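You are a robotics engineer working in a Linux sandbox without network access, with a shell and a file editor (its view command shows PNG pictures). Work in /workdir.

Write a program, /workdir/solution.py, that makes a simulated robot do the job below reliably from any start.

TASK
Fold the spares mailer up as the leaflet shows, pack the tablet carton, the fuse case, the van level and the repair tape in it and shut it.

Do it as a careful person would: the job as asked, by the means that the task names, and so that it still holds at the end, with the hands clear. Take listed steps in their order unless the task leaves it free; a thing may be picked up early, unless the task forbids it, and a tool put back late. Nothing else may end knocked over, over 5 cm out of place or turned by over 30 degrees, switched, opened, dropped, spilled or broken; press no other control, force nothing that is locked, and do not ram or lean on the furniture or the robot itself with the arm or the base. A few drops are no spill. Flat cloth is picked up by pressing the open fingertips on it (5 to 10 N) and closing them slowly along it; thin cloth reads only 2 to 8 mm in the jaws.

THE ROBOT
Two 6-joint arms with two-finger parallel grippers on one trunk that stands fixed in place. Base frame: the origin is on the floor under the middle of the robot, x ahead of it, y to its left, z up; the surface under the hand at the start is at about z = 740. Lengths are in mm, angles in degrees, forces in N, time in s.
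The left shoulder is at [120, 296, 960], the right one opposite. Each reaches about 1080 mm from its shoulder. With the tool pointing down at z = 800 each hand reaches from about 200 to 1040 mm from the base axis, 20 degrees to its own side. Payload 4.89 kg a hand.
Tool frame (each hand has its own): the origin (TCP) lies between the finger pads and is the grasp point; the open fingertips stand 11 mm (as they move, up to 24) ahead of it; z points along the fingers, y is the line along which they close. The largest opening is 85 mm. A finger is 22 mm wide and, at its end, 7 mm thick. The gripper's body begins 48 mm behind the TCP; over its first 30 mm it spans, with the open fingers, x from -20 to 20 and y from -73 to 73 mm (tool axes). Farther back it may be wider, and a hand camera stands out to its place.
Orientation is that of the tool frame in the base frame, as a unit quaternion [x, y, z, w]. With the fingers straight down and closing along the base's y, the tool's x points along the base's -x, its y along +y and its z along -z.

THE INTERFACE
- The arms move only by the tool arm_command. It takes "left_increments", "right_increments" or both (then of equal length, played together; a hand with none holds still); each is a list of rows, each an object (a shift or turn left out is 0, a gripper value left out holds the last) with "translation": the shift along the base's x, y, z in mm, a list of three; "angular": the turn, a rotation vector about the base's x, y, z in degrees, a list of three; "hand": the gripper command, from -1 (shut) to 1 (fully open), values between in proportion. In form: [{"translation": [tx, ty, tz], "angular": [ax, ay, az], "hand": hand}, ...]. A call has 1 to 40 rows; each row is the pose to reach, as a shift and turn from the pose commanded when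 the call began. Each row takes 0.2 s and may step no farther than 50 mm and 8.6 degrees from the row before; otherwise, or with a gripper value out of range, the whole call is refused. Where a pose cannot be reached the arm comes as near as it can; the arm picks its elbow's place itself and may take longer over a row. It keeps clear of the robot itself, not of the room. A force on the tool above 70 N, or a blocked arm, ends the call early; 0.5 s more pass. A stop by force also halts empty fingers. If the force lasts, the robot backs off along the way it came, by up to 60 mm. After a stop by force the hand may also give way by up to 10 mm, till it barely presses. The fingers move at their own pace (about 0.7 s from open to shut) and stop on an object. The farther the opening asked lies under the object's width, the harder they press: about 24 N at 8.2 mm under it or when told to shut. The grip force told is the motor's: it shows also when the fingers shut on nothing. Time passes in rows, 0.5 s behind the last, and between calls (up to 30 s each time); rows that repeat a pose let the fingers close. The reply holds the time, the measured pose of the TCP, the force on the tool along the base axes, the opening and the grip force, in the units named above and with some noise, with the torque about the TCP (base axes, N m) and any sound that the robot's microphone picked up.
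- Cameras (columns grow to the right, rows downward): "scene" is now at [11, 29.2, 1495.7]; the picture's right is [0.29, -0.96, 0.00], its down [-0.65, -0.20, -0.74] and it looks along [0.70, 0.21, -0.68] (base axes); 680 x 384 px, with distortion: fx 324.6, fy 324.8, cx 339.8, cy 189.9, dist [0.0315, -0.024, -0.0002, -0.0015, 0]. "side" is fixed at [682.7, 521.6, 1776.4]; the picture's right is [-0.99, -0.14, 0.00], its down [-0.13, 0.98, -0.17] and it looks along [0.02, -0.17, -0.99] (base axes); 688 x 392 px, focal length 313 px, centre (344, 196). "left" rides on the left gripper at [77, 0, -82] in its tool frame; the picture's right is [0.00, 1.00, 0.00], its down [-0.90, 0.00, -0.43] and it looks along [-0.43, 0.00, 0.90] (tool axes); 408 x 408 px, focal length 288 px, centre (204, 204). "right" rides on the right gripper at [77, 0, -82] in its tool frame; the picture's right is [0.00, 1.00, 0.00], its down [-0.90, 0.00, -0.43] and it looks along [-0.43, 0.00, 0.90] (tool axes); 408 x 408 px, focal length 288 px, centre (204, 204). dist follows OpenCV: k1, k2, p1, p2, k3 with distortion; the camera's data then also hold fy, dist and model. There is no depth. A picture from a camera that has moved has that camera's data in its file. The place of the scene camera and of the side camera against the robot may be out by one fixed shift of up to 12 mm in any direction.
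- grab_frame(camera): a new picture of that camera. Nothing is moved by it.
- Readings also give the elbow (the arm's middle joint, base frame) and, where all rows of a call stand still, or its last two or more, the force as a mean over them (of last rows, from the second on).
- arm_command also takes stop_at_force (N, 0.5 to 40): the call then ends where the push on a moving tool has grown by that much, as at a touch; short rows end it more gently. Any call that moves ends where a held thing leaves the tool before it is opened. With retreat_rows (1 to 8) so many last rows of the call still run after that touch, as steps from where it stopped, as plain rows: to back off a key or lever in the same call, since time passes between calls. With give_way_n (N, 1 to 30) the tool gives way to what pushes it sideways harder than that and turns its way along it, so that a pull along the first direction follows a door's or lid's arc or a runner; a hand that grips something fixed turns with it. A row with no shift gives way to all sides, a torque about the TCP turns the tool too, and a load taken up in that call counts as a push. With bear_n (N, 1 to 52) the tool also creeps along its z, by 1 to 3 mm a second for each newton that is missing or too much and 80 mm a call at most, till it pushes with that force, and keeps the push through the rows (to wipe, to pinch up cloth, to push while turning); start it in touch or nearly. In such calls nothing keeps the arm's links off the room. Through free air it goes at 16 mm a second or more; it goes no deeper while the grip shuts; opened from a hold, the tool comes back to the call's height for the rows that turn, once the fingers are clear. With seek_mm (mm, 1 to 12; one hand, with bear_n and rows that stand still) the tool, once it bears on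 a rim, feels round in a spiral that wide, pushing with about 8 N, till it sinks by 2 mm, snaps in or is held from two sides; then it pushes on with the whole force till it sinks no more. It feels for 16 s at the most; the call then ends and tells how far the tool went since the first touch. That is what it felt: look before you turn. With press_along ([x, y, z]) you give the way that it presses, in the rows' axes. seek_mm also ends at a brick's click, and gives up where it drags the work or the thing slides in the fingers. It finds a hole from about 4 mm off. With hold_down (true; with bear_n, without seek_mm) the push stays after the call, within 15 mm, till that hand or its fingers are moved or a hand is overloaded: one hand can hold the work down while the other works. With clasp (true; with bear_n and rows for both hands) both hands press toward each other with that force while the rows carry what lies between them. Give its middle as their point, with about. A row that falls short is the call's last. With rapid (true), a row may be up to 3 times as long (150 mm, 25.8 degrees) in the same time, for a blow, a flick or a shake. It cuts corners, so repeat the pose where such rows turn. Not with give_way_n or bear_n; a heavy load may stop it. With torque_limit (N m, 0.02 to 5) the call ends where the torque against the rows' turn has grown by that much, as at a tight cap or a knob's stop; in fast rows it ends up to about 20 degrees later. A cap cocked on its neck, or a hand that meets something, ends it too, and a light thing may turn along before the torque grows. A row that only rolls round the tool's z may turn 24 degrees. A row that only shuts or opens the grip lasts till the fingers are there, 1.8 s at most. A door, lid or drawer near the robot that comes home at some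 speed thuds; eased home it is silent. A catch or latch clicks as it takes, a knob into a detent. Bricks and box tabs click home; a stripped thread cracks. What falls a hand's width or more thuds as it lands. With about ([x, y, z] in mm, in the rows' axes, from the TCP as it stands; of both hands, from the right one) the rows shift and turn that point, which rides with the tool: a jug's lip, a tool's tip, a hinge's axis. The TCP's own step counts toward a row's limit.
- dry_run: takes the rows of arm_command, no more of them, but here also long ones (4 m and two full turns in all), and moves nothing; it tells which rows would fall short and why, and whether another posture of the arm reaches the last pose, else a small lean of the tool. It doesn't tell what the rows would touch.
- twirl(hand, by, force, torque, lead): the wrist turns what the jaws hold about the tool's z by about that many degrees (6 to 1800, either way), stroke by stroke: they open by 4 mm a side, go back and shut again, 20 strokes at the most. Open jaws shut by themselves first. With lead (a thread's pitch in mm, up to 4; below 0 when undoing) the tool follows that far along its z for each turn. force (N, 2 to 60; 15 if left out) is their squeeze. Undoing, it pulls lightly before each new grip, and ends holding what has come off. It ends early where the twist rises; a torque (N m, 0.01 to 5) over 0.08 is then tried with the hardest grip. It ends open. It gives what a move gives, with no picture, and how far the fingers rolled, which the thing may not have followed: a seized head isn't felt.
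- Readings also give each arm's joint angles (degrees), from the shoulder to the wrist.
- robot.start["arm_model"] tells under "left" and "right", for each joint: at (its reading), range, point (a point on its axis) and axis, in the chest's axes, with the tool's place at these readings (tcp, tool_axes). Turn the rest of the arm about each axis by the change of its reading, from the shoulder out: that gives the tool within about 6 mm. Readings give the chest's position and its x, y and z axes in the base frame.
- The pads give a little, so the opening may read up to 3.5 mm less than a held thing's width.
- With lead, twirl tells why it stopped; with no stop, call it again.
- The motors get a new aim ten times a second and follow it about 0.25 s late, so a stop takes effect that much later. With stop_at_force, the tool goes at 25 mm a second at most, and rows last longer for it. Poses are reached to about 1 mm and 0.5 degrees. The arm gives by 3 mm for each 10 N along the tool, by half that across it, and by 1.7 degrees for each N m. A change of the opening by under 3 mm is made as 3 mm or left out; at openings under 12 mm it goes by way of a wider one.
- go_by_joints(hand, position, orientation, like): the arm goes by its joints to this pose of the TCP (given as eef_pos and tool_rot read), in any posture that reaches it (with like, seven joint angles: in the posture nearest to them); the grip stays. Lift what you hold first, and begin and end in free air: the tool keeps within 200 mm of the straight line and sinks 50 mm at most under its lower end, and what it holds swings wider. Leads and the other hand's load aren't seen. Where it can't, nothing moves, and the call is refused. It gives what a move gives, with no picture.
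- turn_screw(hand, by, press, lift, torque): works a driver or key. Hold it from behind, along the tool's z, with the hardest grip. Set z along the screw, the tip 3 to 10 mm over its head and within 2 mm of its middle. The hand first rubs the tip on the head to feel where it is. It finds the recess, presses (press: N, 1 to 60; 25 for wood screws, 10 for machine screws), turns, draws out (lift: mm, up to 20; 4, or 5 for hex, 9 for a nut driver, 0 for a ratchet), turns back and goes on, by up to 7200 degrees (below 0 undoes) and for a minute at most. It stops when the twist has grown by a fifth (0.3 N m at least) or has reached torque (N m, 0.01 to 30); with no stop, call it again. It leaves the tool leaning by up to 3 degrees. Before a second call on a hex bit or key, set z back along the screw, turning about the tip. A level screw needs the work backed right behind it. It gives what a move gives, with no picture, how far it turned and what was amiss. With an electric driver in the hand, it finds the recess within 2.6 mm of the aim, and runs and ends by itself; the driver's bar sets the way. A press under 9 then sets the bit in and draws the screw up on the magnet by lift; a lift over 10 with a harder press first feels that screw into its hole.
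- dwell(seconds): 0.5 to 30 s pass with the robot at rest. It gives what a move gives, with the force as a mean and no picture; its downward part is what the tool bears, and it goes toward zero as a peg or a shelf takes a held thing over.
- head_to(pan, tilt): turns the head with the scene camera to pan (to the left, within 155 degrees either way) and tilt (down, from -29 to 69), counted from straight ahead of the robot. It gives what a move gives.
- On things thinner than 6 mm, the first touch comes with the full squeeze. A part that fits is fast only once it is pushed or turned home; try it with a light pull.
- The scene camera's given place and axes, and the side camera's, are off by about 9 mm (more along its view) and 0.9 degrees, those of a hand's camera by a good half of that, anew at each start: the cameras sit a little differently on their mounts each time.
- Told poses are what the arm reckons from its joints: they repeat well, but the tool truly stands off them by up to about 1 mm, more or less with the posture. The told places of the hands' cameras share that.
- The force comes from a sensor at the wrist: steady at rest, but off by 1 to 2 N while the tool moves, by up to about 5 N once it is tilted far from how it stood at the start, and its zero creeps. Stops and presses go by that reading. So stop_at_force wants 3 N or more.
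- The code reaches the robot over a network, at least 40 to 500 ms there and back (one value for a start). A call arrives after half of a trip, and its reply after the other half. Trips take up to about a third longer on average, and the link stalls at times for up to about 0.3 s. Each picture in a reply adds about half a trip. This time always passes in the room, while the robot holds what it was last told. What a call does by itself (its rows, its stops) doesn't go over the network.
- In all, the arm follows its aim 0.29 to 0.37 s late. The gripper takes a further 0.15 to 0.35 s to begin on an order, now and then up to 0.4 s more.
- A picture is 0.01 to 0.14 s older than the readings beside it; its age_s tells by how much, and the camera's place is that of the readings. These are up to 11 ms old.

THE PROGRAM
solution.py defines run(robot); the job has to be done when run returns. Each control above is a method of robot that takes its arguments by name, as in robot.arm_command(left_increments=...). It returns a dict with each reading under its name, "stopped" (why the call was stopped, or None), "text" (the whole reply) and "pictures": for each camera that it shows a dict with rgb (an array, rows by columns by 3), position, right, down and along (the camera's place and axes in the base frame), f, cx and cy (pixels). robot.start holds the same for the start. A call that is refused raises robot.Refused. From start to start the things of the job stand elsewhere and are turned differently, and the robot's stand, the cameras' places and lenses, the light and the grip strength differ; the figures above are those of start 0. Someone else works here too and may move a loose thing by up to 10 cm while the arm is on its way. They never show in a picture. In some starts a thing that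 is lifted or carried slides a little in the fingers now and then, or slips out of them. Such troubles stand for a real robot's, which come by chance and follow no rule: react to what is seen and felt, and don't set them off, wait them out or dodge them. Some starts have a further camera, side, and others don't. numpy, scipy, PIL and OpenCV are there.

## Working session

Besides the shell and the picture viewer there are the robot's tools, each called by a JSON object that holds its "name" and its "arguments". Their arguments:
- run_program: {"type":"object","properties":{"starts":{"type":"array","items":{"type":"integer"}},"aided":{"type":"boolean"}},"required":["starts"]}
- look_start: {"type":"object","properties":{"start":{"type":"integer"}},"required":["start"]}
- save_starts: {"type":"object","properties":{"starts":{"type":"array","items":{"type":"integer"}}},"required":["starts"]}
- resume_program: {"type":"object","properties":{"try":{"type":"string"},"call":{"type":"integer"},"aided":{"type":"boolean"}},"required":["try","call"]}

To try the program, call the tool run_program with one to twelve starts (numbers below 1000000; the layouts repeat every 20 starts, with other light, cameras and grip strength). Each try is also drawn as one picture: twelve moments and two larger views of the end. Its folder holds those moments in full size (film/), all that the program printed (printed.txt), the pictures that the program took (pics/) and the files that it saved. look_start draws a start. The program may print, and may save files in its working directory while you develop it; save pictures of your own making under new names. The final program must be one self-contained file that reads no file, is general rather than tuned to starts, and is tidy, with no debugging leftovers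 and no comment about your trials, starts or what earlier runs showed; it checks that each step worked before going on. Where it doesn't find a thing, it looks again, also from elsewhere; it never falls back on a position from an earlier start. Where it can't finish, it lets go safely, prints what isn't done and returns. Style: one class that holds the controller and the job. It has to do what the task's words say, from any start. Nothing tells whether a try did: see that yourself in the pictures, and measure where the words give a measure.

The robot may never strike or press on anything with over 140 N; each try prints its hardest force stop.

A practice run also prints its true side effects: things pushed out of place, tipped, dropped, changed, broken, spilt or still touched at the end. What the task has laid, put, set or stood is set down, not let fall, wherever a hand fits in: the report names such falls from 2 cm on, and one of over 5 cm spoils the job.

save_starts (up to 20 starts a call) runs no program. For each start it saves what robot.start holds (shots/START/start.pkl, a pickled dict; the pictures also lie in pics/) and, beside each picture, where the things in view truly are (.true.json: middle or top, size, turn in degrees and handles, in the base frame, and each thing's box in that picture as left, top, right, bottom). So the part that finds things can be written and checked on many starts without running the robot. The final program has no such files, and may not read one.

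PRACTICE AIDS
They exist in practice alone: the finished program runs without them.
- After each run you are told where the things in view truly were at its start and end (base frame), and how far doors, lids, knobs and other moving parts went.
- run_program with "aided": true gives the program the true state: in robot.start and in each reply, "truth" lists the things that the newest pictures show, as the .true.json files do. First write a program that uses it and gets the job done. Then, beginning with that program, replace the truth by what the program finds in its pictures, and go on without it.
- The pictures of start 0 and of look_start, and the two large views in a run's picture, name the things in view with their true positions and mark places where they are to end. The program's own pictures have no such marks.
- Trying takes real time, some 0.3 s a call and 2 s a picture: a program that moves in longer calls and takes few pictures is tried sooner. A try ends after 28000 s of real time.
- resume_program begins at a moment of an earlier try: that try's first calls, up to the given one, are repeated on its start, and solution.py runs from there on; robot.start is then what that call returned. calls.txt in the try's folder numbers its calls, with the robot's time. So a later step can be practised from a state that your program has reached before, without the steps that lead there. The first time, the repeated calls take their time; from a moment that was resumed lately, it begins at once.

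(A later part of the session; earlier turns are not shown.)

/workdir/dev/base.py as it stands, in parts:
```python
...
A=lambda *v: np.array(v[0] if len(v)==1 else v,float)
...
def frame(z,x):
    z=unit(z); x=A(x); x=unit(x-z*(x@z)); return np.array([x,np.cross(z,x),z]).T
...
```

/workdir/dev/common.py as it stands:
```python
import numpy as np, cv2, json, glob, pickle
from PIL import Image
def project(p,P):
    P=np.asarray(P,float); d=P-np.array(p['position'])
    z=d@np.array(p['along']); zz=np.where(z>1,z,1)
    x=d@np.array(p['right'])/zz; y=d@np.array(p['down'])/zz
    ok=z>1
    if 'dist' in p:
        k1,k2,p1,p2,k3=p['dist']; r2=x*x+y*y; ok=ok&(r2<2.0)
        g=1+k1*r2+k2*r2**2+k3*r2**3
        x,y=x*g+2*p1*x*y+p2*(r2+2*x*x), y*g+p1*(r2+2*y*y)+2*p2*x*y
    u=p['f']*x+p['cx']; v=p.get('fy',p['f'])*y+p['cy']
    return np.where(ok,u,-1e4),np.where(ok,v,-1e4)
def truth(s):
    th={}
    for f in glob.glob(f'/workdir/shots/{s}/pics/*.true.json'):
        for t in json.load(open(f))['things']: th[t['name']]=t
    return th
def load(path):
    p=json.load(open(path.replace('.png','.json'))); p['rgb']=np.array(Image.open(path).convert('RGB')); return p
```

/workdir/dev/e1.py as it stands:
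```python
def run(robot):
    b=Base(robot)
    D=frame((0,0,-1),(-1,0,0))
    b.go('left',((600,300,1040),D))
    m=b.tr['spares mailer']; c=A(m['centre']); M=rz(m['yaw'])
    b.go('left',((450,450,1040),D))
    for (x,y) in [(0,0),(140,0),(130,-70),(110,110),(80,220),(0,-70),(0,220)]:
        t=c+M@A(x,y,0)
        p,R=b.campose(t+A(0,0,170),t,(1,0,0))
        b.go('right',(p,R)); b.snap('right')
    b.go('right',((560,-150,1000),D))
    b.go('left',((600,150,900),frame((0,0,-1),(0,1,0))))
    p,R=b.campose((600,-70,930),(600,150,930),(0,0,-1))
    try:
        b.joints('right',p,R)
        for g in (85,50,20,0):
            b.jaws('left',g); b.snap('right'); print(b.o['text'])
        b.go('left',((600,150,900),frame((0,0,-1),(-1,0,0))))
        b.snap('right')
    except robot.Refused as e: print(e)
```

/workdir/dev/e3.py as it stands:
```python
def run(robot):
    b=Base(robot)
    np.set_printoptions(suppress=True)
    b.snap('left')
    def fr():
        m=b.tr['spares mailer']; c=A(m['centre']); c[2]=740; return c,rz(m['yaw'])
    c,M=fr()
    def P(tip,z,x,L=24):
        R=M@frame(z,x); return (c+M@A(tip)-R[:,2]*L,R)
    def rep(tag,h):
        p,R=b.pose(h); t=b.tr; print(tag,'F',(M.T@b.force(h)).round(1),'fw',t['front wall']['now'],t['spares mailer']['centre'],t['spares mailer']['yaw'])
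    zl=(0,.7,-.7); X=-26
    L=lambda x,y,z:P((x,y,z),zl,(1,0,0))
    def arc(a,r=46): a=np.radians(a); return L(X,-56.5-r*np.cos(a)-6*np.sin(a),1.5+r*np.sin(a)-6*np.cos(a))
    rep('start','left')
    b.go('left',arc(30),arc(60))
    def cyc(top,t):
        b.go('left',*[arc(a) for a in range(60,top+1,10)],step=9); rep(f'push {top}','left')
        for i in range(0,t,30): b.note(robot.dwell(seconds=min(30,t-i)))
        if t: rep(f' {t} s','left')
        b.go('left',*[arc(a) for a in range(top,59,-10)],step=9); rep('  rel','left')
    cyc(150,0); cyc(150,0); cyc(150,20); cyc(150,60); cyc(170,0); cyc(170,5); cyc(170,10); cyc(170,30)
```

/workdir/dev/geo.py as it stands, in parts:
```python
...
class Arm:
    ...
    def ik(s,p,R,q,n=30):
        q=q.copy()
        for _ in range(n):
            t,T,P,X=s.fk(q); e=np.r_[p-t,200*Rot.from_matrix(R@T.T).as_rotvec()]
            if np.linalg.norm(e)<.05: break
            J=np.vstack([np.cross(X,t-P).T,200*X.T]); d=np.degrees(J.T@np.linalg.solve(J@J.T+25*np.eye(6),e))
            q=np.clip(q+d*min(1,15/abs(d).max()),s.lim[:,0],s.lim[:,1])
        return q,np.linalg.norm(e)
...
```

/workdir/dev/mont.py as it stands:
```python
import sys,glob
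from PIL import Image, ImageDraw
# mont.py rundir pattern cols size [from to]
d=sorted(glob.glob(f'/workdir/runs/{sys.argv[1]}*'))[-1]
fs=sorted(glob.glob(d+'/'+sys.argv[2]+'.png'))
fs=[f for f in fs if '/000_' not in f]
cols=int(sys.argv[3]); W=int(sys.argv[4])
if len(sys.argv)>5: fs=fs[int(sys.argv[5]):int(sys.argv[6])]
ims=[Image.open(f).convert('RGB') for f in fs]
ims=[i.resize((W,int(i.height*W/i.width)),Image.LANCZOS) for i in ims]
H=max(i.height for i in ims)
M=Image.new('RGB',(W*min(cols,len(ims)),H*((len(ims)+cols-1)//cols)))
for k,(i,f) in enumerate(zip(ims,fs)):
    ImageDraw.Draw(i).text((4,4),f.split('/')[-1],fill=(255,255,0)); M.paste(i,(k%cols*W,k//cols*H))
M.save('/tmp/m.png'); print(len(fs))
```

{"name": "run_program", "arguments": {"starts": [17], "aided": true}}

```text
start 17: the program ran to its end; ended at 278 s after 115 calls; force stops 0; side effects: none; picture: runs/013_start17/film.png
truly, at the start (base frame, mm): spares mailer middle [769.0, 400.0, 741.0], turned -130.0 degrees; tablet carton middle [1057.0, 529.0, 749.0], turned -178.0 degrees; spares mailer inside top [772.0, 398.0, 743.0], turned -130.0 degrees; fuse case middle [998.0, 443.0, 749.0], turned -21.0 degrees; van level middle [627.0, 31.0, 748.0], turned 151.0 degrees; repair tape middle [529.0, 146.0, 749.0], turned 33.0 degrees; spares mailer right front ear middle [627.0, 363.0, 741.0], turned to -0.0 degrees (shut 90.0, open 0.0); spares mailer front wall middle [703.0, 455.0, 741.0], turned to 0.0 degrees (shut 90.0, open 0.0); spares mailer right inner wall middle [645.0, 253.0, 741.0], turned to 0.0 degrees (shut 90.0, open 0.0); spares mailer right wall top middle [666.0, 278.0, 741.0], turned to 0.0 degrees (shut 90.0, open 0.0); spares mailer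 left front ear middle [781.0, 546.0, 741.0], turned to -0.0 degrees (shut 90.0, open 0.0); spares mailer right back ear middle [756.0, 254.0, 741.0], turned to 0.0 degrees (shut 90.0, open 0.0); spares mailer right outer wall middle [687.0, 303.0, 741.0], turned to -0.0 degrees (shut 90.0, open 0.0); spares mailer right lid wing middle [829.0, 208.0, 741.0], turned to 0.0 degrees (shut 90.0, open 0.0)
truly, at the end (base frame, mm): spares mailer middle [500.0, 25.0, 742.0], turned -86.0 degrees; tablet carton middle [1057.0, 529.0, 749.0], turned -178.0 degrees; spares mailer inside top [504.0, 25.0, 743.0], turned -86.0 degrees; fuse case middle [998.0, 443.0, 749.0], turned -21.0 degrees; van level middle [660.0, -241.0, 748.0], turned -164.0 degrees; repair tape middle [780.0, -220.0, 749.0], turned -1.0 degrees; spares mailer right wall top middle [506.0, -70.0, 800.0], turned to 79.9 degrees (shut 90.0, open 0.0); spares mailer left wall top middle [493.0, 120.0, 800.0], turned to 77.5 degrees (shut 90.0, open 0.0); spares mailer right front ear middle [474.0, -72.0, 770.0], turned to 89.5 degrees (shut 90.0, open 0.0); spares mailer left front ear middle [461.0, 117.0, 770.0], turned to 89.5 degrees (shut 90.0, open 0.0); spares mailer right inner wall middle [506.0, -67.0, 772.0], turned to 99.3 degrees (shut 90.0, open 0.0); spares mailer right outer wall middle [506.0, -74.0, 771.0], turned to 89.6 degrees (shut 90.0, open 0.0); spares mailer left inner wall middle [494.0, 116.0, 772.0], turned to 101.6 degrees (shut 90.0, open 0.0); spares mailer left outer wall middle [493.0, 123.0, 771.0], turned to 89.6 degrees (shut 90.0, open 0.0); spares mailer front wall middle [443.0, 21.0, 770.0], turned to 88.6 degrees (shut 90.0, open 0.0); spares mailer right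 back ear middle [592.0, -89.0, 742.0], turned to 1.3 degrees (shut 90.0, open 0.0)
truly, parts that move: spares mailer right front ear turns from 90 (shut) to 0 (open) degrees: -0 at the start, -1.4 to 90 on the way, 89.5 at the end; spares mailer front wall turns from 90 (shut) to 0 (open) degrees: 0 at the start, 0 to 122.6 on the way, 88.6 at the end; spares mailer right inner wall turns from 90 (shut) to 0 (open) degrees: 0 at the start, 0 to 108.3 on the way, 99.3 at the end; spares mailer right wall top turns from 90 (shut) to 0 (open) degrees: 0 at the start, -0.1 to 98.6 on the way, 79.9 at the end; spares mailer left front ear turns from 90 (shut) to 0 (open) degrees: -0 at the start, -1.4 to 90.2 on the way, 89.5 at the end; spares mailer right back ear turns from 90 (shut) to 0 (open) degrees: 0 at the start, 0 to 7.2 on the way, 1.3 at the end; spares mailer right outer wall turns from 90 (shut) to 0 (open) degrees: -0 at the start, -0.1 to 90.4 on the way, 89.6 at the end; spares mailer right lid wing turns from 90 (shut) to 0 (open) degrees: 0 at the start, 0 to 1.3 on the way, 1 at the end
 -1.  1.] 0.0
78 t219 side 10: off [-1. -1.  1.] 1 tilt 0 riw=5 front=89 rwt=6 lfe=82 row=84 rfe=89 | L [-2.  4.  8.] 3.2 R [ 1. -0.  1.] 0.0
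80 t221 side 14: off [-1. -1.  1.] 1 tilt 0 riw=14 rwt=37 front=89 lfe=82 row=90 rfe=90 | L [-2.  4.  4.] 3.2 R [ 1. -1.  4.] 43.1
82 t224 side 18: off [-1. -1.  1.] 1 tilt 0 rwt=87 riw=11 row=90 front=89 rfe=90 lfe=82 | L [-2.  3.  3.] 3.2 R [ 1. -1.  2.] 55.3
84 t226 side 22: off [-0. -1.  1.] 0 tilt 0 rwt=99 riw=45 row=89 rfe=89 front=89 lfe=82 | L [-0.  0.  1.] 2.9 R [1. 1. 3.] 34.4
86 t230 side 30: off [ 1. -0.  1.] 0 tilt 0 riw=70 row=89 rwt=93 rfe=89 front=89 lfe=82 | L [ 2. -4.  1.] 2.9 R [-3. 10. 24.] 22.0
88 t232 squeezed: off [ 1. -0.  1.] 0 tilt 0 riw=72 row=89 rwt=91 rfe=89 front=89 lfe=82 | L [ 1. -4.  2.] 2.9 R [-3.  9. 25.] 21.7
91 t238 locate: off [ 1. -0.  1.] 0 tilt 0 riw=76 row=89 rwt=88 rfe=89 front=89 lfe=82 | L [-0.  0. -0.] 35.9 R [-3.  6. 23.] 20.7
93 t242 tipped: off [ 1.  1. 10.] 0 tilt 5 riw=108 row=90 rwt=70 rfe=90 rbe=5 front=89 | L [-1.  0. -1.] 0.0 R [-2. -2. 20.] 10.8
97 t247 under: off [-1.  1.  2.] 0 tilt 0 riw=103 row=90 rwt=78 liw=6 rfe=90 lwt=7 low=12 rbe=1 front=89 lfe=82 | L [-1.  1. -1.] 0.0 R [-1. -4. 22.] 9.1
   TEXT 98 heard: click, click
99 t252 side 10: off [-1.  2.  2.] 0 tilt 0 riw=101 row=90 rwt=80 liw=6 rfe=90 lwt=6 low=84 lfe=89 rbe=1 front=89 | L [-0.  1. -0.] 0.0 R [ 0. -3. 19.] 9.1
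101 t254 side 14: off [-1.  2.  1.] 0 tilt 0 riw=101 row=90 rwt=80 liw=13 rfe=90 lwt=38 low=90 lfe=90 rbe=1 front=89 | L [0. 2. 2.] 43.1 R [-1. -2. 20.] 9.1
103 t257 side 18: off [-1.  2.  1.] 0 tilt 0 riw=101 row=90 lwt=87 rwt=80 liw=10 rfe=90 low=90 lfe=90 rbe=1 front=89 | L [0. 1. 2.] 55.3 R [-1. -3. 21.] 9.1
105 t260 side 22: off [-1.  2.  1.] 0 tilt 0 riw=101 row=90 lwt=99 liw=44 rwt=80 low=89 rfe=90 lfe=89 rbe=1 front=89 | L [ 1. -1.  3.] 34.4 R [-0. -2. 20.] 9.1
107 t262 side 30: off [-1.  2.  1.] 0 tilt 0 riw=101 row=90 liw=74 low=89 lwt=90 rwt=80 lfe=89 rfe=90 rbe=1 lbe=1 | L [-6. -6. 28.] 21.3 R [ 2. -2. 18.] 9.1
109 t264 squeezed: off [-1.  2.  1.] 0 tilt 0 riw=101 row=90 liw=75 low=89 lwt=89 rwt=80 lfe=89 rfe=90 rbe=1 lbe=1 | L [-6. -6. 28.] 20.7 R [ 0. -2. 19.] 9.1
114 t276 locate: off [0. 2. 2.] 0 tilt 0 rwt=80 lwt=78 rfe=90 lfe=90 riw=99 row=90 liw=102 low=90 front=89 rbe=1 | L [-0. -0. -0.] 35.9 R [ 1. -0.  1.] 36.5
115 t276 locate: off [0. 0. 2.] 0 tilt 0 rwt=80 lwt=78 rfe=90 lfe=90 riw=99 row=90 liw=102 low=90 front=89 rbe=1 | L [-0. -0. -0.] 35.9 R [ 1. -0.  1.] 36.5
```

```bash
cd /workdir; cat runs/013*/printed.txt; ls runs/013*
```

```text
table [220.4  56.6 740. ] 45.0 814.0 work [500.  10. 740.]
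7 t16 picked van level: off [0. 0. 1.] 0 tilt 0  | L [0. 0. 0.] 85.1 R [0. 0. 0.] 44.1
14 t33 picked repair tape: off [0. 0. 1.] 0 tilt 0  | L [ 0.  0. -0.] 85.1 R [0. 0. 0.] 48.5
20 t47 locate: off [0. 0. 1.] 0 tilt 0  | L [0. 0. 0.] 85.1 R [1. 0. 0.] 0.0
   STOP 22 stopped in row 4 (left hand): the force on the tool changed by as much as was asked; the c
25 t58 locate: off [ 1. 49.  2.] -1 tilt 0  | L [ 0.  0. -0.] 85.1 R [ 0. -0. -0.] 0.0
   STOP 27 stopped in row 3 (left hand): the force on the tool changed by as much as was asked; the c
30 t68 locate: off [ 1. 26.  1.] 0 tilt 0  | L [ 0. -0. -0.] 85.1 R [ 0. -0. -0.] 0.0
   STOP 32 stopped in row 3 (left hand): the force on the tool changed by as much as was asked; the c
35 t77 locate: off [-1. 14.  2.] 0 tilt 0  | L [ 0. -0.  0.] 84.7 R [-0.  0. -0.] 0.0
   STOP 37 stopped in row 3 (left hand): the force on the tool changed by as much as was asked; the c
40 t86 locate: off [1. 7. 2.] 0 tilt 0  | L [ 0.  1. -0.] 84.7 R [ 0.  0. -0.] 0.0
43 t103 front folded: off [ -1. -14.  24.] 0 tilt 31 front=123 lfe=-1 rfe=-1 | L [-4.  5.  9.] 3.2 R [ 0.  0. -0.] 0.0
44 t110 carried: off [-0. -1.  4.] 0 tilt 2 front=90 lfe=-1 low=2 rfe=-1 lbe=2 | L [1. 1. 1.] 2.9 R [ 1. -0. -1.] 0.0
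46 t115 tipped: off [-7. -2. 53.] 0 tilt 17 front=85 lfe=-1 low=2 lwt=5 rfe=-1 | L [-0.  1.  0.] 2.9 R [ 2. -0.  1.] 0.0
48 t118 under: off [-7. -2. 54.] 0 tilt 17 front=86 rw=1 lfe=-1 low=2 lwt=4 rfe=-1 | L [-0.  0. -0.] 2.9 R [1. 0. 0.] 0.0
51 t127 held: off [-16.  -2.   1.] 4 tilt 0 front=79 rw=1 lfe=-1 lbe=1 liw=1 | L [-5.  0. 20.] 0.0 R [1. 0. 1.] 0.0
53 t136 locate: off [-16.  -2.   1.] 4 tilt 0 front=79 lfe=-1 lbe=1 liw=1 rfe=-1 | L [-4.  0. 20.] 0.0 R [ 0. -0.  1.] 0.0
57 t151 back pressed: off [0. 0. 2.] 0 tilt 0 rwt=1 rfe=-1 lfe=-1 front=79 | L [-1.  0. -0.] 0.0 R [-4.  1. 26.] 0.0
59 t158 locate: off [0. 0. 2.] 0 tilt 0 rwt=1 rfe=-1 front=79 lfe=-1 rw=1 | L [-0.  1.  0.] 0.0 R [-3.  1. 25.] 0.0
61 t167 back ear: off [0. 0. 2.] 0 tilt 0 rwt=1 rfe=-1 lfe=-1 | L [-1.  0. -0.] 0.0 R [-3.  0. 26.] 0.0
63 t178 locate: off [0. 0. 2.] 0 tilt 0 rwt=1 rfe=-1 front=76 lfe=82 rw=1 | L [-0.  1. -0.] 0.0 R [-3.  0. 26.] 0.0
65 t185 front pinched: off [0. 0. 2.] 0 tilt 0 rwt=1 front=90 rfe=-1 lfe=82 | L [-3. -0.  0.] 2.9 R [-2.  0. 26.] 0.0
68 t196 back ear: off [0. 0. 2.] 0 tilt 0 front=89 lfe=82 rwt=1 rfe=-1 | L [-0.  0. -0.] 2.9 R [1. 0. 2.] 0.0
70 t205 locate: off [0. 0. 2.] 0 tilt 0 front=89 lfe=82 rfe=84 rwt=1 | L [0. 0. 0.] 2.9 R [ 1. -0.  1.] 0.0
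72 t210 tipped: off [-2. -1. 22.] 0 tilt 6 front=87 lfe=82 rwt=1 rfe=84 | L [-1.  0. -1.] 2.9 R [1. 0. 1.] 0.0
76 t215 under: off [-1. -1.  2.] 0 tilt 0 riw=6 front=89 lfe=82 rwt=7 row=12 rfe=84 | L [-1.  1.  3.] 2.9 R [ 0. -1.  1.] 0.0
78 t219 side 10: off [-1. -1.  1.] 1 tilt 0 riw=5 front=89 rwt=6 lfe=82 row=84 rfe=89 | L [-2.  4.  8.] 3.2 R [ 1. -0.  1.] 0.0
80 t221 side 14: off [-1. -1.  1.] 1 tilt 0 riw=14 rwt=37 front=89 lfe=82 row=90 rfe=90 | L [-2.  4.  4.] 3.2 R [ 1. -1.  4.] 43.1
82 t224 side 18: off [-1. -1.  1.] 1 tilt 0 rwt=87 riw=11 row=90 front=89 rfe=90 lfe=82 | L [-2.  3.  3.] 3.2 R [ 1. -1.  2.] 55.3
84 t226 side 22: off [-0. -1.  1.] 0 tilt 0 rwt=99 riw=45 row=89 rfe=89 front=89 lfe=82 | L [-0.  0.  1.] 2.9 R [1. 1. 3.] 34.4
86 t230 side 30: off [ 1. -0.  1.] 0 tilt 0 riw=70 row=89 rwt=93 rfe=89 front=89 lfe=82 | L [ 2. -4.  1.] 2.9 R [-3. 10. 24.] 22.0
88 t232 squeezed: off [ 1. -0.  1.] 0 tilt 0 riw=72 row=89 rwt=91 rfe=89 front=89 lfe=82 | L [ 1. -4.  2.] 2.9 R [-3.  9. 25.] 21.7
91 t238 locate: off [ 1. -0.  1.] 0 tilt 0 riw=76 row=89 rwt=88 rfe=89 front=89 lfe=82 | L [-0.  0. -0.] 35.9 R [-3.  6. 23.] 20.7
93 t242 tipped: off [ 1.  1. 10.] 0 tilt 5 riw=108 row=90 rwt=70 rfe=90 rbe=5 front=89 | L [-1.  0. -1.] 0.0 R [-2. -2. 20.] 10.8
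97 t247 under: off [-1.  1.  2.] 0 tilt 0 riw=103 row=90 rwt=78 liw=6 rfe=90 lwt=7 low=12 rbe=1 front=89 lfe=82 | L [-1.  1. -1.] 0.0 R [-1. -4. 22.] 9.1
   TEXT 98 heard: click, click
99 t252 side 10: off [-1.  2.  2.] 0 tilt 0 riw=101 row=90 rwt=80 liw=6 rfe=90 lwt=6 low=84 lfe=89 rbe=1 front=89 | L [-0.  1. -0.] 0.0 R [ 0. -3. 19.] 9.1
101 t254 side 14: off [-1.  2.  1.] 0 tilt 0 riw=101 row=90 rwt=80 liw=13 rfe=90 lwt=38 low=90 lfe=90 rbe=1 front=89 | L [0. 2. 2.] 43.1 R [-1. -2. 20.] 9.1
103 t257 side 18: off [-1.  2.  1.] 0 tilt 0 riw=101 row=90 lwt=87 rwt=80 liw=10 rfe=90 low=90 lfe=90 rbe=1 front=89 | L [0. 1. 2.] 55.3 R [-1. -3. 21.] 9.1
105 t260 side 22: off [-1.  2.  1.] 0 tilt 0 riw=101 row=90 lwt=99 liw=44 rwt=80 low=89 rfe=90 lfe=89 rbe=1 front=89 | L [ 1. -1.  3.] 34.4 R [-0. -2. 20.] 9.1
107 t262 side 30: off [-1.  2.  1.] 0 tilt 0 riw=101 row=90 liw=74 low=89 lwt=90 rwt=80 lfe=89 rfe=90 rbe=1 lbe=1 | L [-6. -6. 28.] 21.3 R [ 2. -2. 18.] 9.1
109 t264 squeezed: off [-1.  2.  1.] 0 tilt 0 riw=101 row=90 liw=75 low=89 lwt=89 rwt=80 lfe=89 rfe=90 rbe=1 lbe=1 | L [-6. -6. 28.] 20.7 R [ 0. -2. 19.] 9.1
114 t276 locate: off [0. 2. 2.] 0 tilt 0 rwt=80 lwt=78 rfe=90 lfe=90 riw=99 row=90 liw=102 low=90 front=89 rbe=1 | L [-0. -0. -0.] 35.9 R [ 1. -0.  1.] 36.5
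115 t276 locate: off [0. 0. 2.] 0 tilt 0 rwt=80 lwt=78 rfe=90 lfe=90 riw=99 row=90 liw=102 low=90 front=89 rbe=1 | L [-0. -0. -0.] 35.9 R [ 1. -0.  1.] 36.5
calls.txt
film
film.png
pics
printed.txt
solution.py
```

View /workdir/runs/013_start17/film.png

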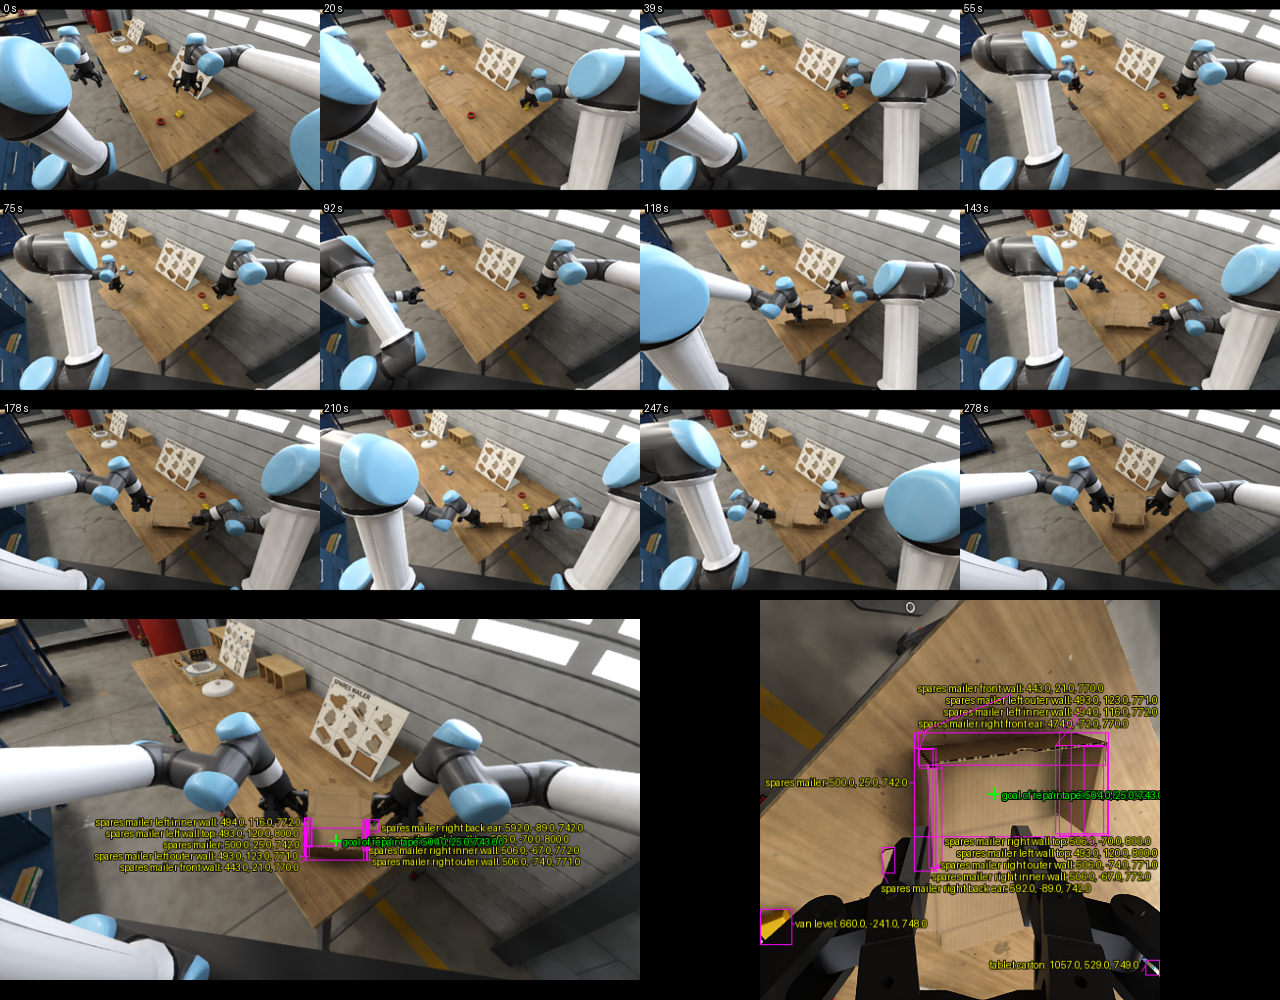

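```bash
cd /workdir/dev; python3 mont.py 013 'pics/*' 5 400 3 23; sed -n 40,52p ../runs/013*/calls.txt | cut -c1-260
```

```text
20
40 87.0 s grab_frame
41 92.1 s arm_command
42 94.4 s arm_command
43 103.4 s arm_command
44 109.5 s arm_command
45 114.6 s arm_command
46 115.0 s grab_frame
47 117.8 s arm_command
48 118.3 s grab_frame
49 125.6 s arm_command
50 127.2 s arm_command
51 127.7 s grab_frame
52 136.0 s arm_command
```

View /tmp/m.png

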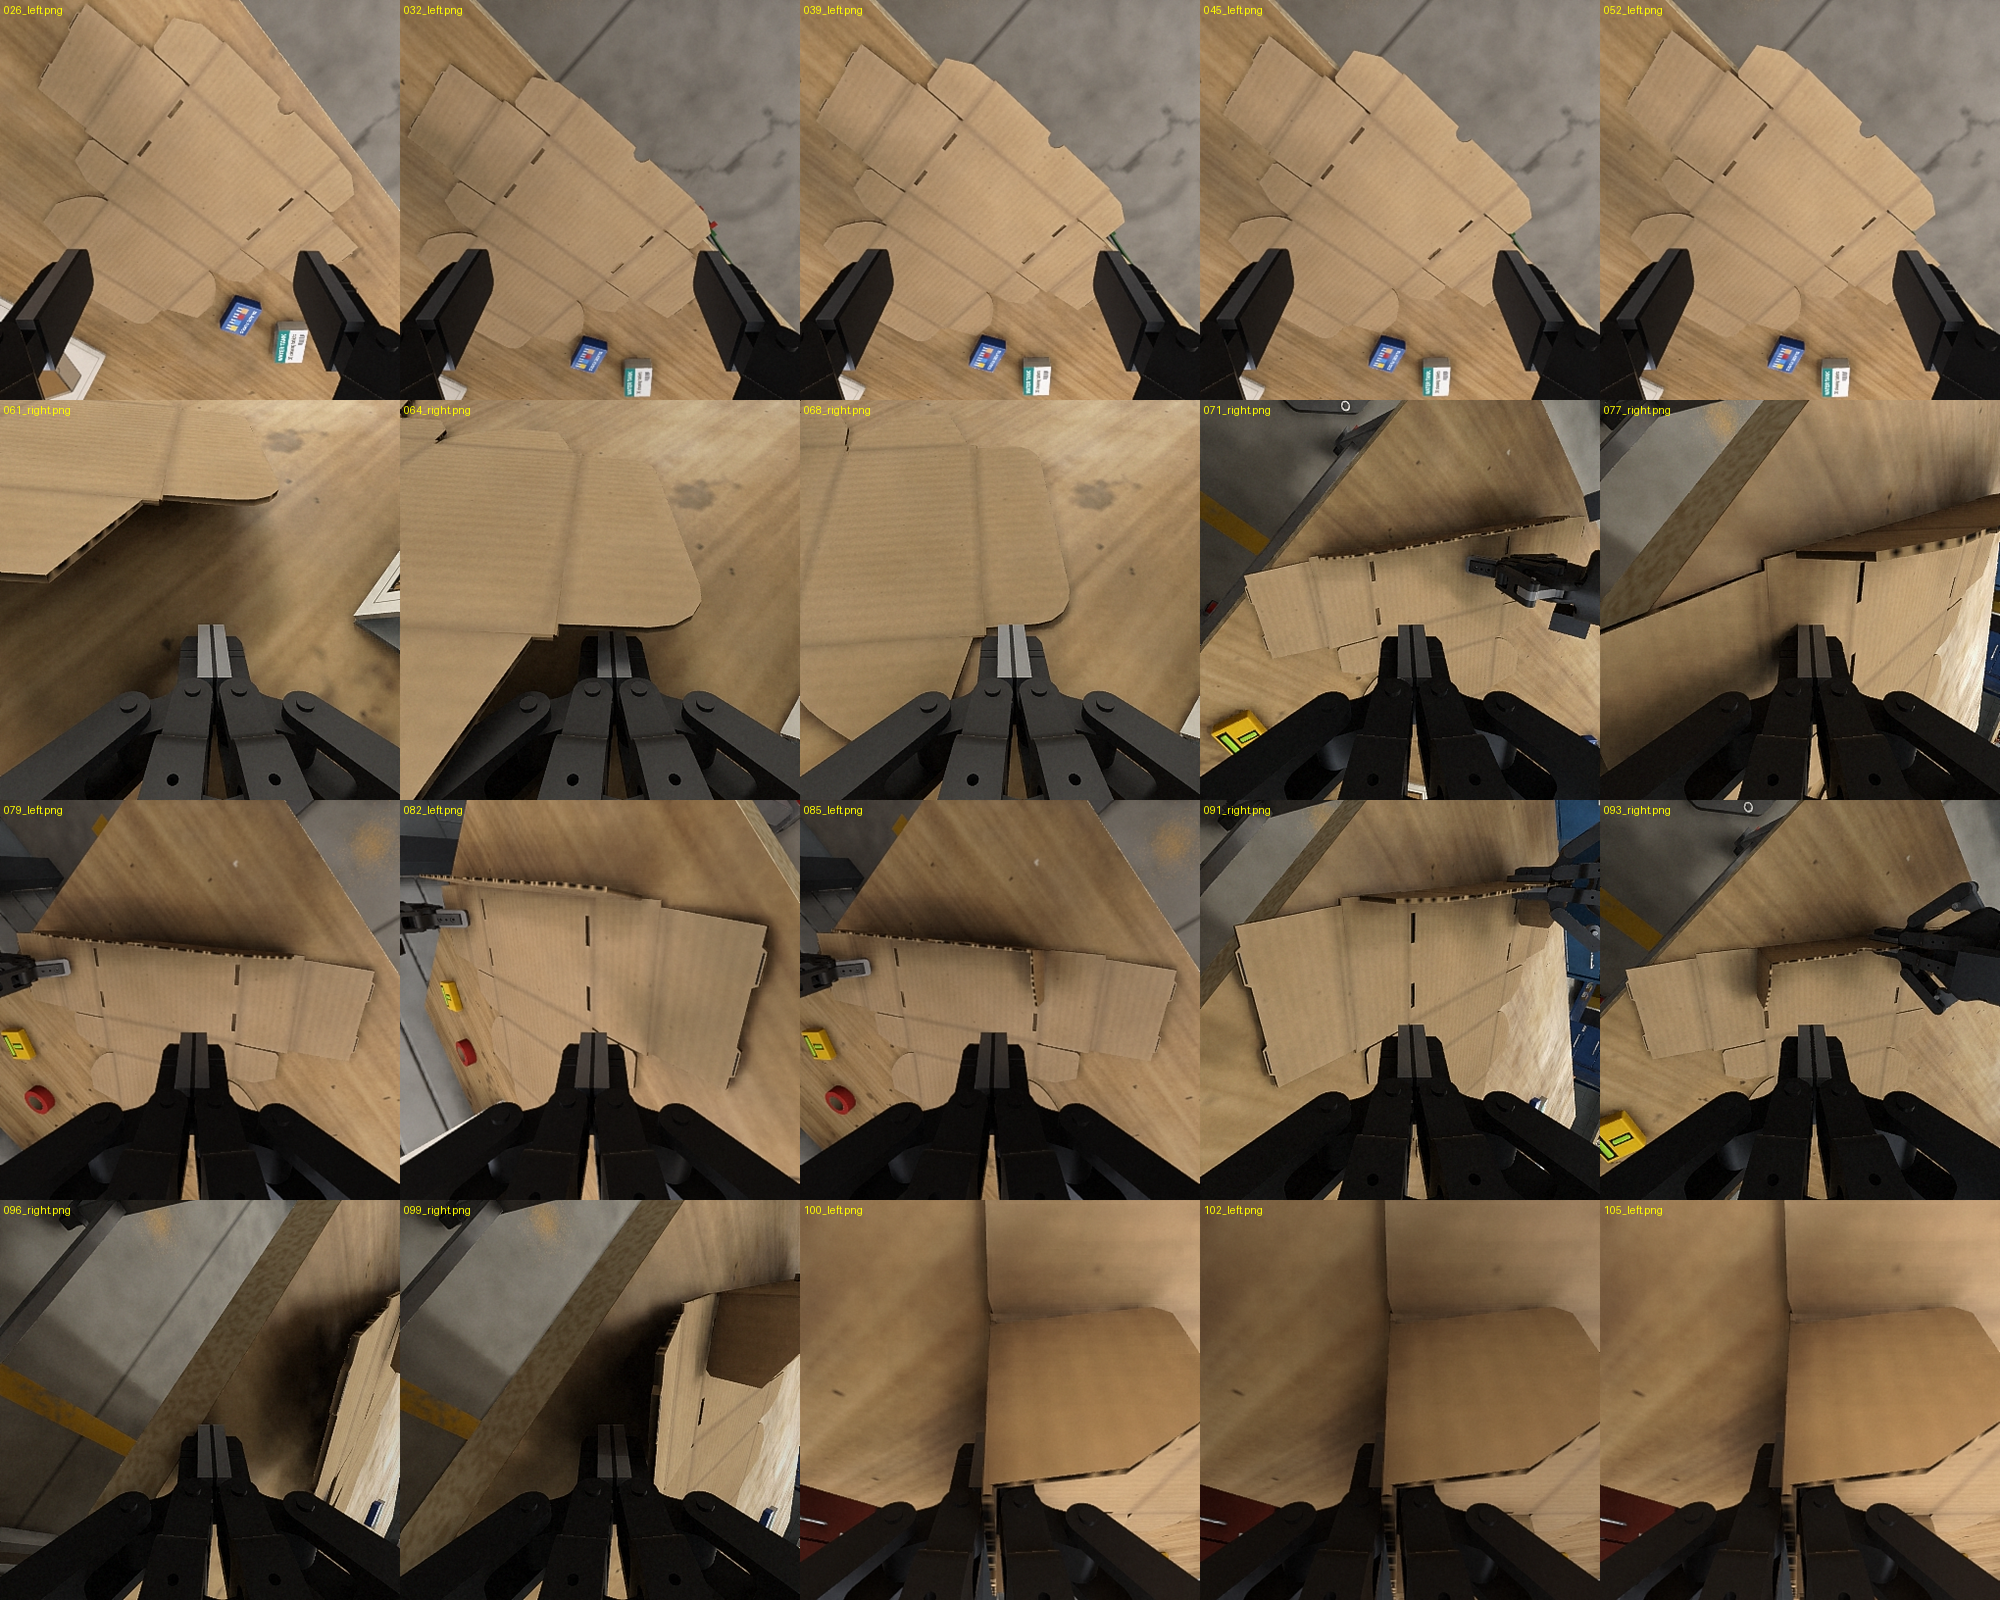

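```bash
cd /workdir; grep -n "bear_n" dev/e1.py dev/e2.py dev/e3.py | cut -c1-220; for r in 003 004 005; do echo == $r; grep -n -B3 -A3 "bear_n=6" runs/${r}*/solution.py | cut -c1-200; head -c 1500 runs/${r}*/printed.txt; done
```

```text
dev/e2.py:14:    b.go('right',*[b.cmd['right']]*7,bear_n=6,press_along=[0,0,-1]); rep('r hold','right')
dev/e2.py:16:    b.go('right',(p+A(0,50,0),R),step=5,bear_n=6,press_along=[0,0,-1]); rep('dragged','right')
dev/e2.py:19:    b.go('right',*[b.cmd['right']]*7,bear_n=20,hold_down=True,press_along=[0,0,-1]); rep('r hold','right')
dev/e2.py:33:    b.go('right',*[b.cmd['right']]*7,bear_n=20,hold_down=True,press_along=[0,0,-1]); rep('r hold','right')
== 003
it found no way there; nothing moved
== 004
r tip [59.9 25.4 18.3] F [ 1.   0.6 -1.1] g 0.0 4.4
STOPPED stopped in row 8 (right hand): the force on the tool changed by as much as was asked; the commanded pose now lies on the row's line, as far along as the tool got
r touch tip [59.7 25.1  9.5] F [0.2 0.3 0. ] g 0.0 6.9
t: 6.9
left_eef_pos: [792.9, 283.4, 883.6]
left_tool_rot: [-0.06, 0.998, 0.0, 0.001]
left_wrist_force: [0.3, 0.2, 0.1]
left_moment: [-0.03, 0.05, 0.01]
left_grip_width: 0.0
left_grasp_force: 27.5
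left_joint angles: [0.2, 40.3, 0.0, 73.6, 114.0, 90.0, 7.2]
left_elbow: [335.1, 411.8, 1284.0]
right_eef_pos: [712.0, 109.0, 768.5]
right_tool_rot: [-0.005, 0.947, 0.215, 0.239]
right_wrist_force: [-0.2, -0.3, 0.0]
right_moment: [0.16, -0.2, -0.01]
right_grip_width: 0.0
right_grasp_force: 27.2
right_joint angles: [27.2, 55.2, 0.0, 85.2, 176.9, 81.0, 29.6]
right_elbow: [367.2, -254.0, 1203.1]
right joints allow a turn about the tool's z of: [140.0, -200.0]
chest position: [0.0, 0.1, 960.0]
chest axes: [[1.0, 0.0, 0.0], [0.0, 1.0, 0.0], [0.0, 0.0, 1.0]]
head pan, tilt: [4.9, 46.0]
stopped in row 8 (right hand): the force on the tool changed by as much as was asked; the commanded pose now lies on the row's line, as far along as the tool got
r hold tip [59.8 25.1  8.1] F [ 3.1  2.  16.1] g 0.0 8.6
t: 8.6
left_eef_pos: [792.5, 283.3, 883.9]
left_tool_rot: [-0.06, 0.998, 0.0, 0.001]
left_wrist_force: [0.2, 0.4, 0.3]
left_mean force: [0.2, 0.28, 0.12]
left_moment: [-0.05, 0.03, 0.0]
left_grip_width: 0.0
left_grasp_forc== 005
r tip [60.6 35.  17.6] F [ 0.8  0.4 -1.2] fw 0.0 [779.0, 151.0, 741.0]
r hold tip [59.8 35.   8. ] F [ 4.1  1.8 14.5] fw 0.0 [779.0, 152.0, 741.0]
on card 4 tip [ 30.3 -90.1   4.3] F [-0.6 -0.4  0.3] fw 0.0 [779.0, 152.0, 741.0]
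on card 3 tip [ 30.2 -90.2   3.5] F [-0.5 -0.5  0.3] fw 0.0 [779.0, 152.0, 741.0]
on card 2 tip [ 30.6 -89.8   2.8] F [-0.1 -0.1  0.7] fw 0.0 [779.0, 152.0, 741.0]
on card 1 tip [ 29.8 -89.6   2.5] F [ 1.  -0.2  3.7] fw -0.0 [779.0, 152.0, 741.0]
on card 0 tip [ 29.8 -89.6   2.5] F [-0.2 -0.3  4. ] fw -0.0 [779.0, 152.0, 741.0]
on table 2 tip [  30.3 -128.1    2.6] F [-1.   0.5  0.5] fw -0.0 [779.0, 152.0, 741.0]
on table 1 tip [  29.9 -128.1    1.2] F [-0.5  0.3  0.2] fw -0.0 [779.0, 152.0, 741.0]
on table 0 tip [  30.1 -128.     0.6] F [-0.6 -0.   0.1] fw -0.0 [779.0, 152.0, 741.0]
on table -1 tip [ 3.03e+01 -1.28e+02  1.00e-01] F [-0.4  0.  -0.2] fw -0.0 [779.0, 152.0, 741.0]
on table -2 tip [  29.9 -127.9   -0.2] F [ 0.9 -0.5  3.4] fw -0.0 [779.0, 152.0, 741.0]
on table -0.5 tip [  30.2 -128.     0. ] F [-0.8 -0.1  0.1] fw -0.0 [779.0, 152.0, 741.0]
side -124 tip [  30.  -123.8   -0.3] F [-0.2 -1.   0.8] fw -0.0 [779.0, 152.0, 741.0]
side -123 tip [  30.5 -122.8    0. ] F [-0.3  0.1 -0.6] fw -0.0 [779.0, 152.0, 741.0]
side -122 tip [  29.8 -121.6    0.4] F [-0.4 -0.1  0. ] fw -0.0 [779.0, 152.0, 741.0]
side -121 tip [  30.7 -121.     0. ] F [-0.5 -0.6 -0.1] fw -0.0 [779.0, 152.0, 741.0]
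side -120 tip [  30.2 -120.7    0. ] F [ 0.2 -2.5 -0.3] fw 0.
```

```bash
cd /workdir/dev; cat > k2.py <<'E'
from geo import *
from common import truth
def best(h,c,yaw,L,W,st):
    arm=Arm(h,st); ax=A(60,420 if h=='left' else -420); rb=np.degrees(np.arctan2(*(c-ax)[::-1])); out=[]
    for nm,az0,half in (('W',yaw,L/2),('L',yaw+90,W/2)):
        az=rb+((az0-rb+90)%180-90); found=None
        for a in range(0,70,5):
            d=A(np.cos(np.radians(az)),np.sin(np.radians(az)),0); z=d*np.sin(np.radians(a))+A(0,0,-np.cos(np.radians(a)))
            tipp=A(*c,740+4+11*np.sin(np.radians(a)))-d*max(0,half-20); p=tipp-z*20.8
            q,e=arm.ik(p,frame(z,-d),arm.q0,100)
            if e<.5 and q[2]>8: found=a;break
        out.append((nm,round(az-rb),found))
    return round(np.linalg.norm(c-ax)),out
for s in range(20):
    t=truth(s); st=pickle.load(open(f'/workdir/shots/{s}/start.pkl','rb')); row=[]
    for n in ('tablet carton','fuse case'):
        c=A(t[n]['centre'][:2]); row.append(best('left',c,t[n]['yaw'],*t[n]['size'][:2],st))
    print(s,*row)
E
python3 k2.py
```

```text
0 (1051, [('W', 49, None), ('L', -41, None)]) (885, [('W', 2, 0), ('L', -88, 0)])
1 (970, [('W', 20, 10), ('L', -70, 40)]) (1030, [('W', 39, 35), ('L', -51, 55)])
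2 (1041, [('W', -88, None), ('L', 2, 30)]) (1002, [('W', 25, 20), ('L', -65, None)])
3 (1032, [('W', 49, None), ('L', -41, 40)]) (858, [('W', 63, 0), ('L', -27, 0)])
4 (1059, [('W', 25, 40), ('L', -65, None)]) (1023, [('W', -38, 30), ('L', 52, None)])
5 (958, [('W', -48, 10), ('L', 42, 10)]) (1038, [('W', -49, 55), ('L', 41, None)])
6 (1056, [('W', 85, None), ('L', -5, 35)]) (1056, [('W', 72, None), ('L', -18, 40)])
7 (1002, [('W', -81, None), ('L', 9, 20)]) (887, [('W', 44, 0), ('L', -46, 0)])
8 (1003, [('W', -19, 15), ('L', 71, None)]) (1013, [('W', 6, 20), ('L', -84, None)])
9 (974, [('W', -10, 10), ('L', 80, None)]) (1118, [('W', 31, None), ('L', -59, None)])
10 (1018, [('W', 82, None), ('L', -8, 25)]) (944, [('W', 20, 5), ('L', -70, 15)])
11 (909, [('W', -72, 0), ('L', 18, 0)]) (1042, [('W', -44, 45), ('L', 46, None)])
12 (1013, [('W', 23, 20), ('L', -67, None)]) (1036, [('W', 10, 30), ('L', -80, None)])
13 (985, [('W', -78, None), ('L', 12, 15)]) (1022, [('W', 42, 35), ('L', -48, 40)])
14 (913, [('W', 85, 0), ('L', -5, 0)]) (1041, [('W', 54, None), ('L', -36, 40)])
15 (1056, [('W', -52, None), ('L', 38, None)]) (1019, [('W', -70, None), ('L', 20, 25)])
16 (1033, [('W', -45, 40), ('L', 45, None)]) (941, [('W', -36, 5), ('L', 54, 10)])
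17 (1003, [('W', -4, 15), ('L', 86, None)]) (938, [('W', -22, 5), ('L', 68, 10)])
18 (1038, [('W', -27, 30), ('L', 63, None)]) (916, [('W', 25, 0), ('L', -65, 0)])
19 (1009, [('W', 34, 25), ('L', -56, 45)]) (960, [('W', 81, None), ('L', -9, 10)])
```

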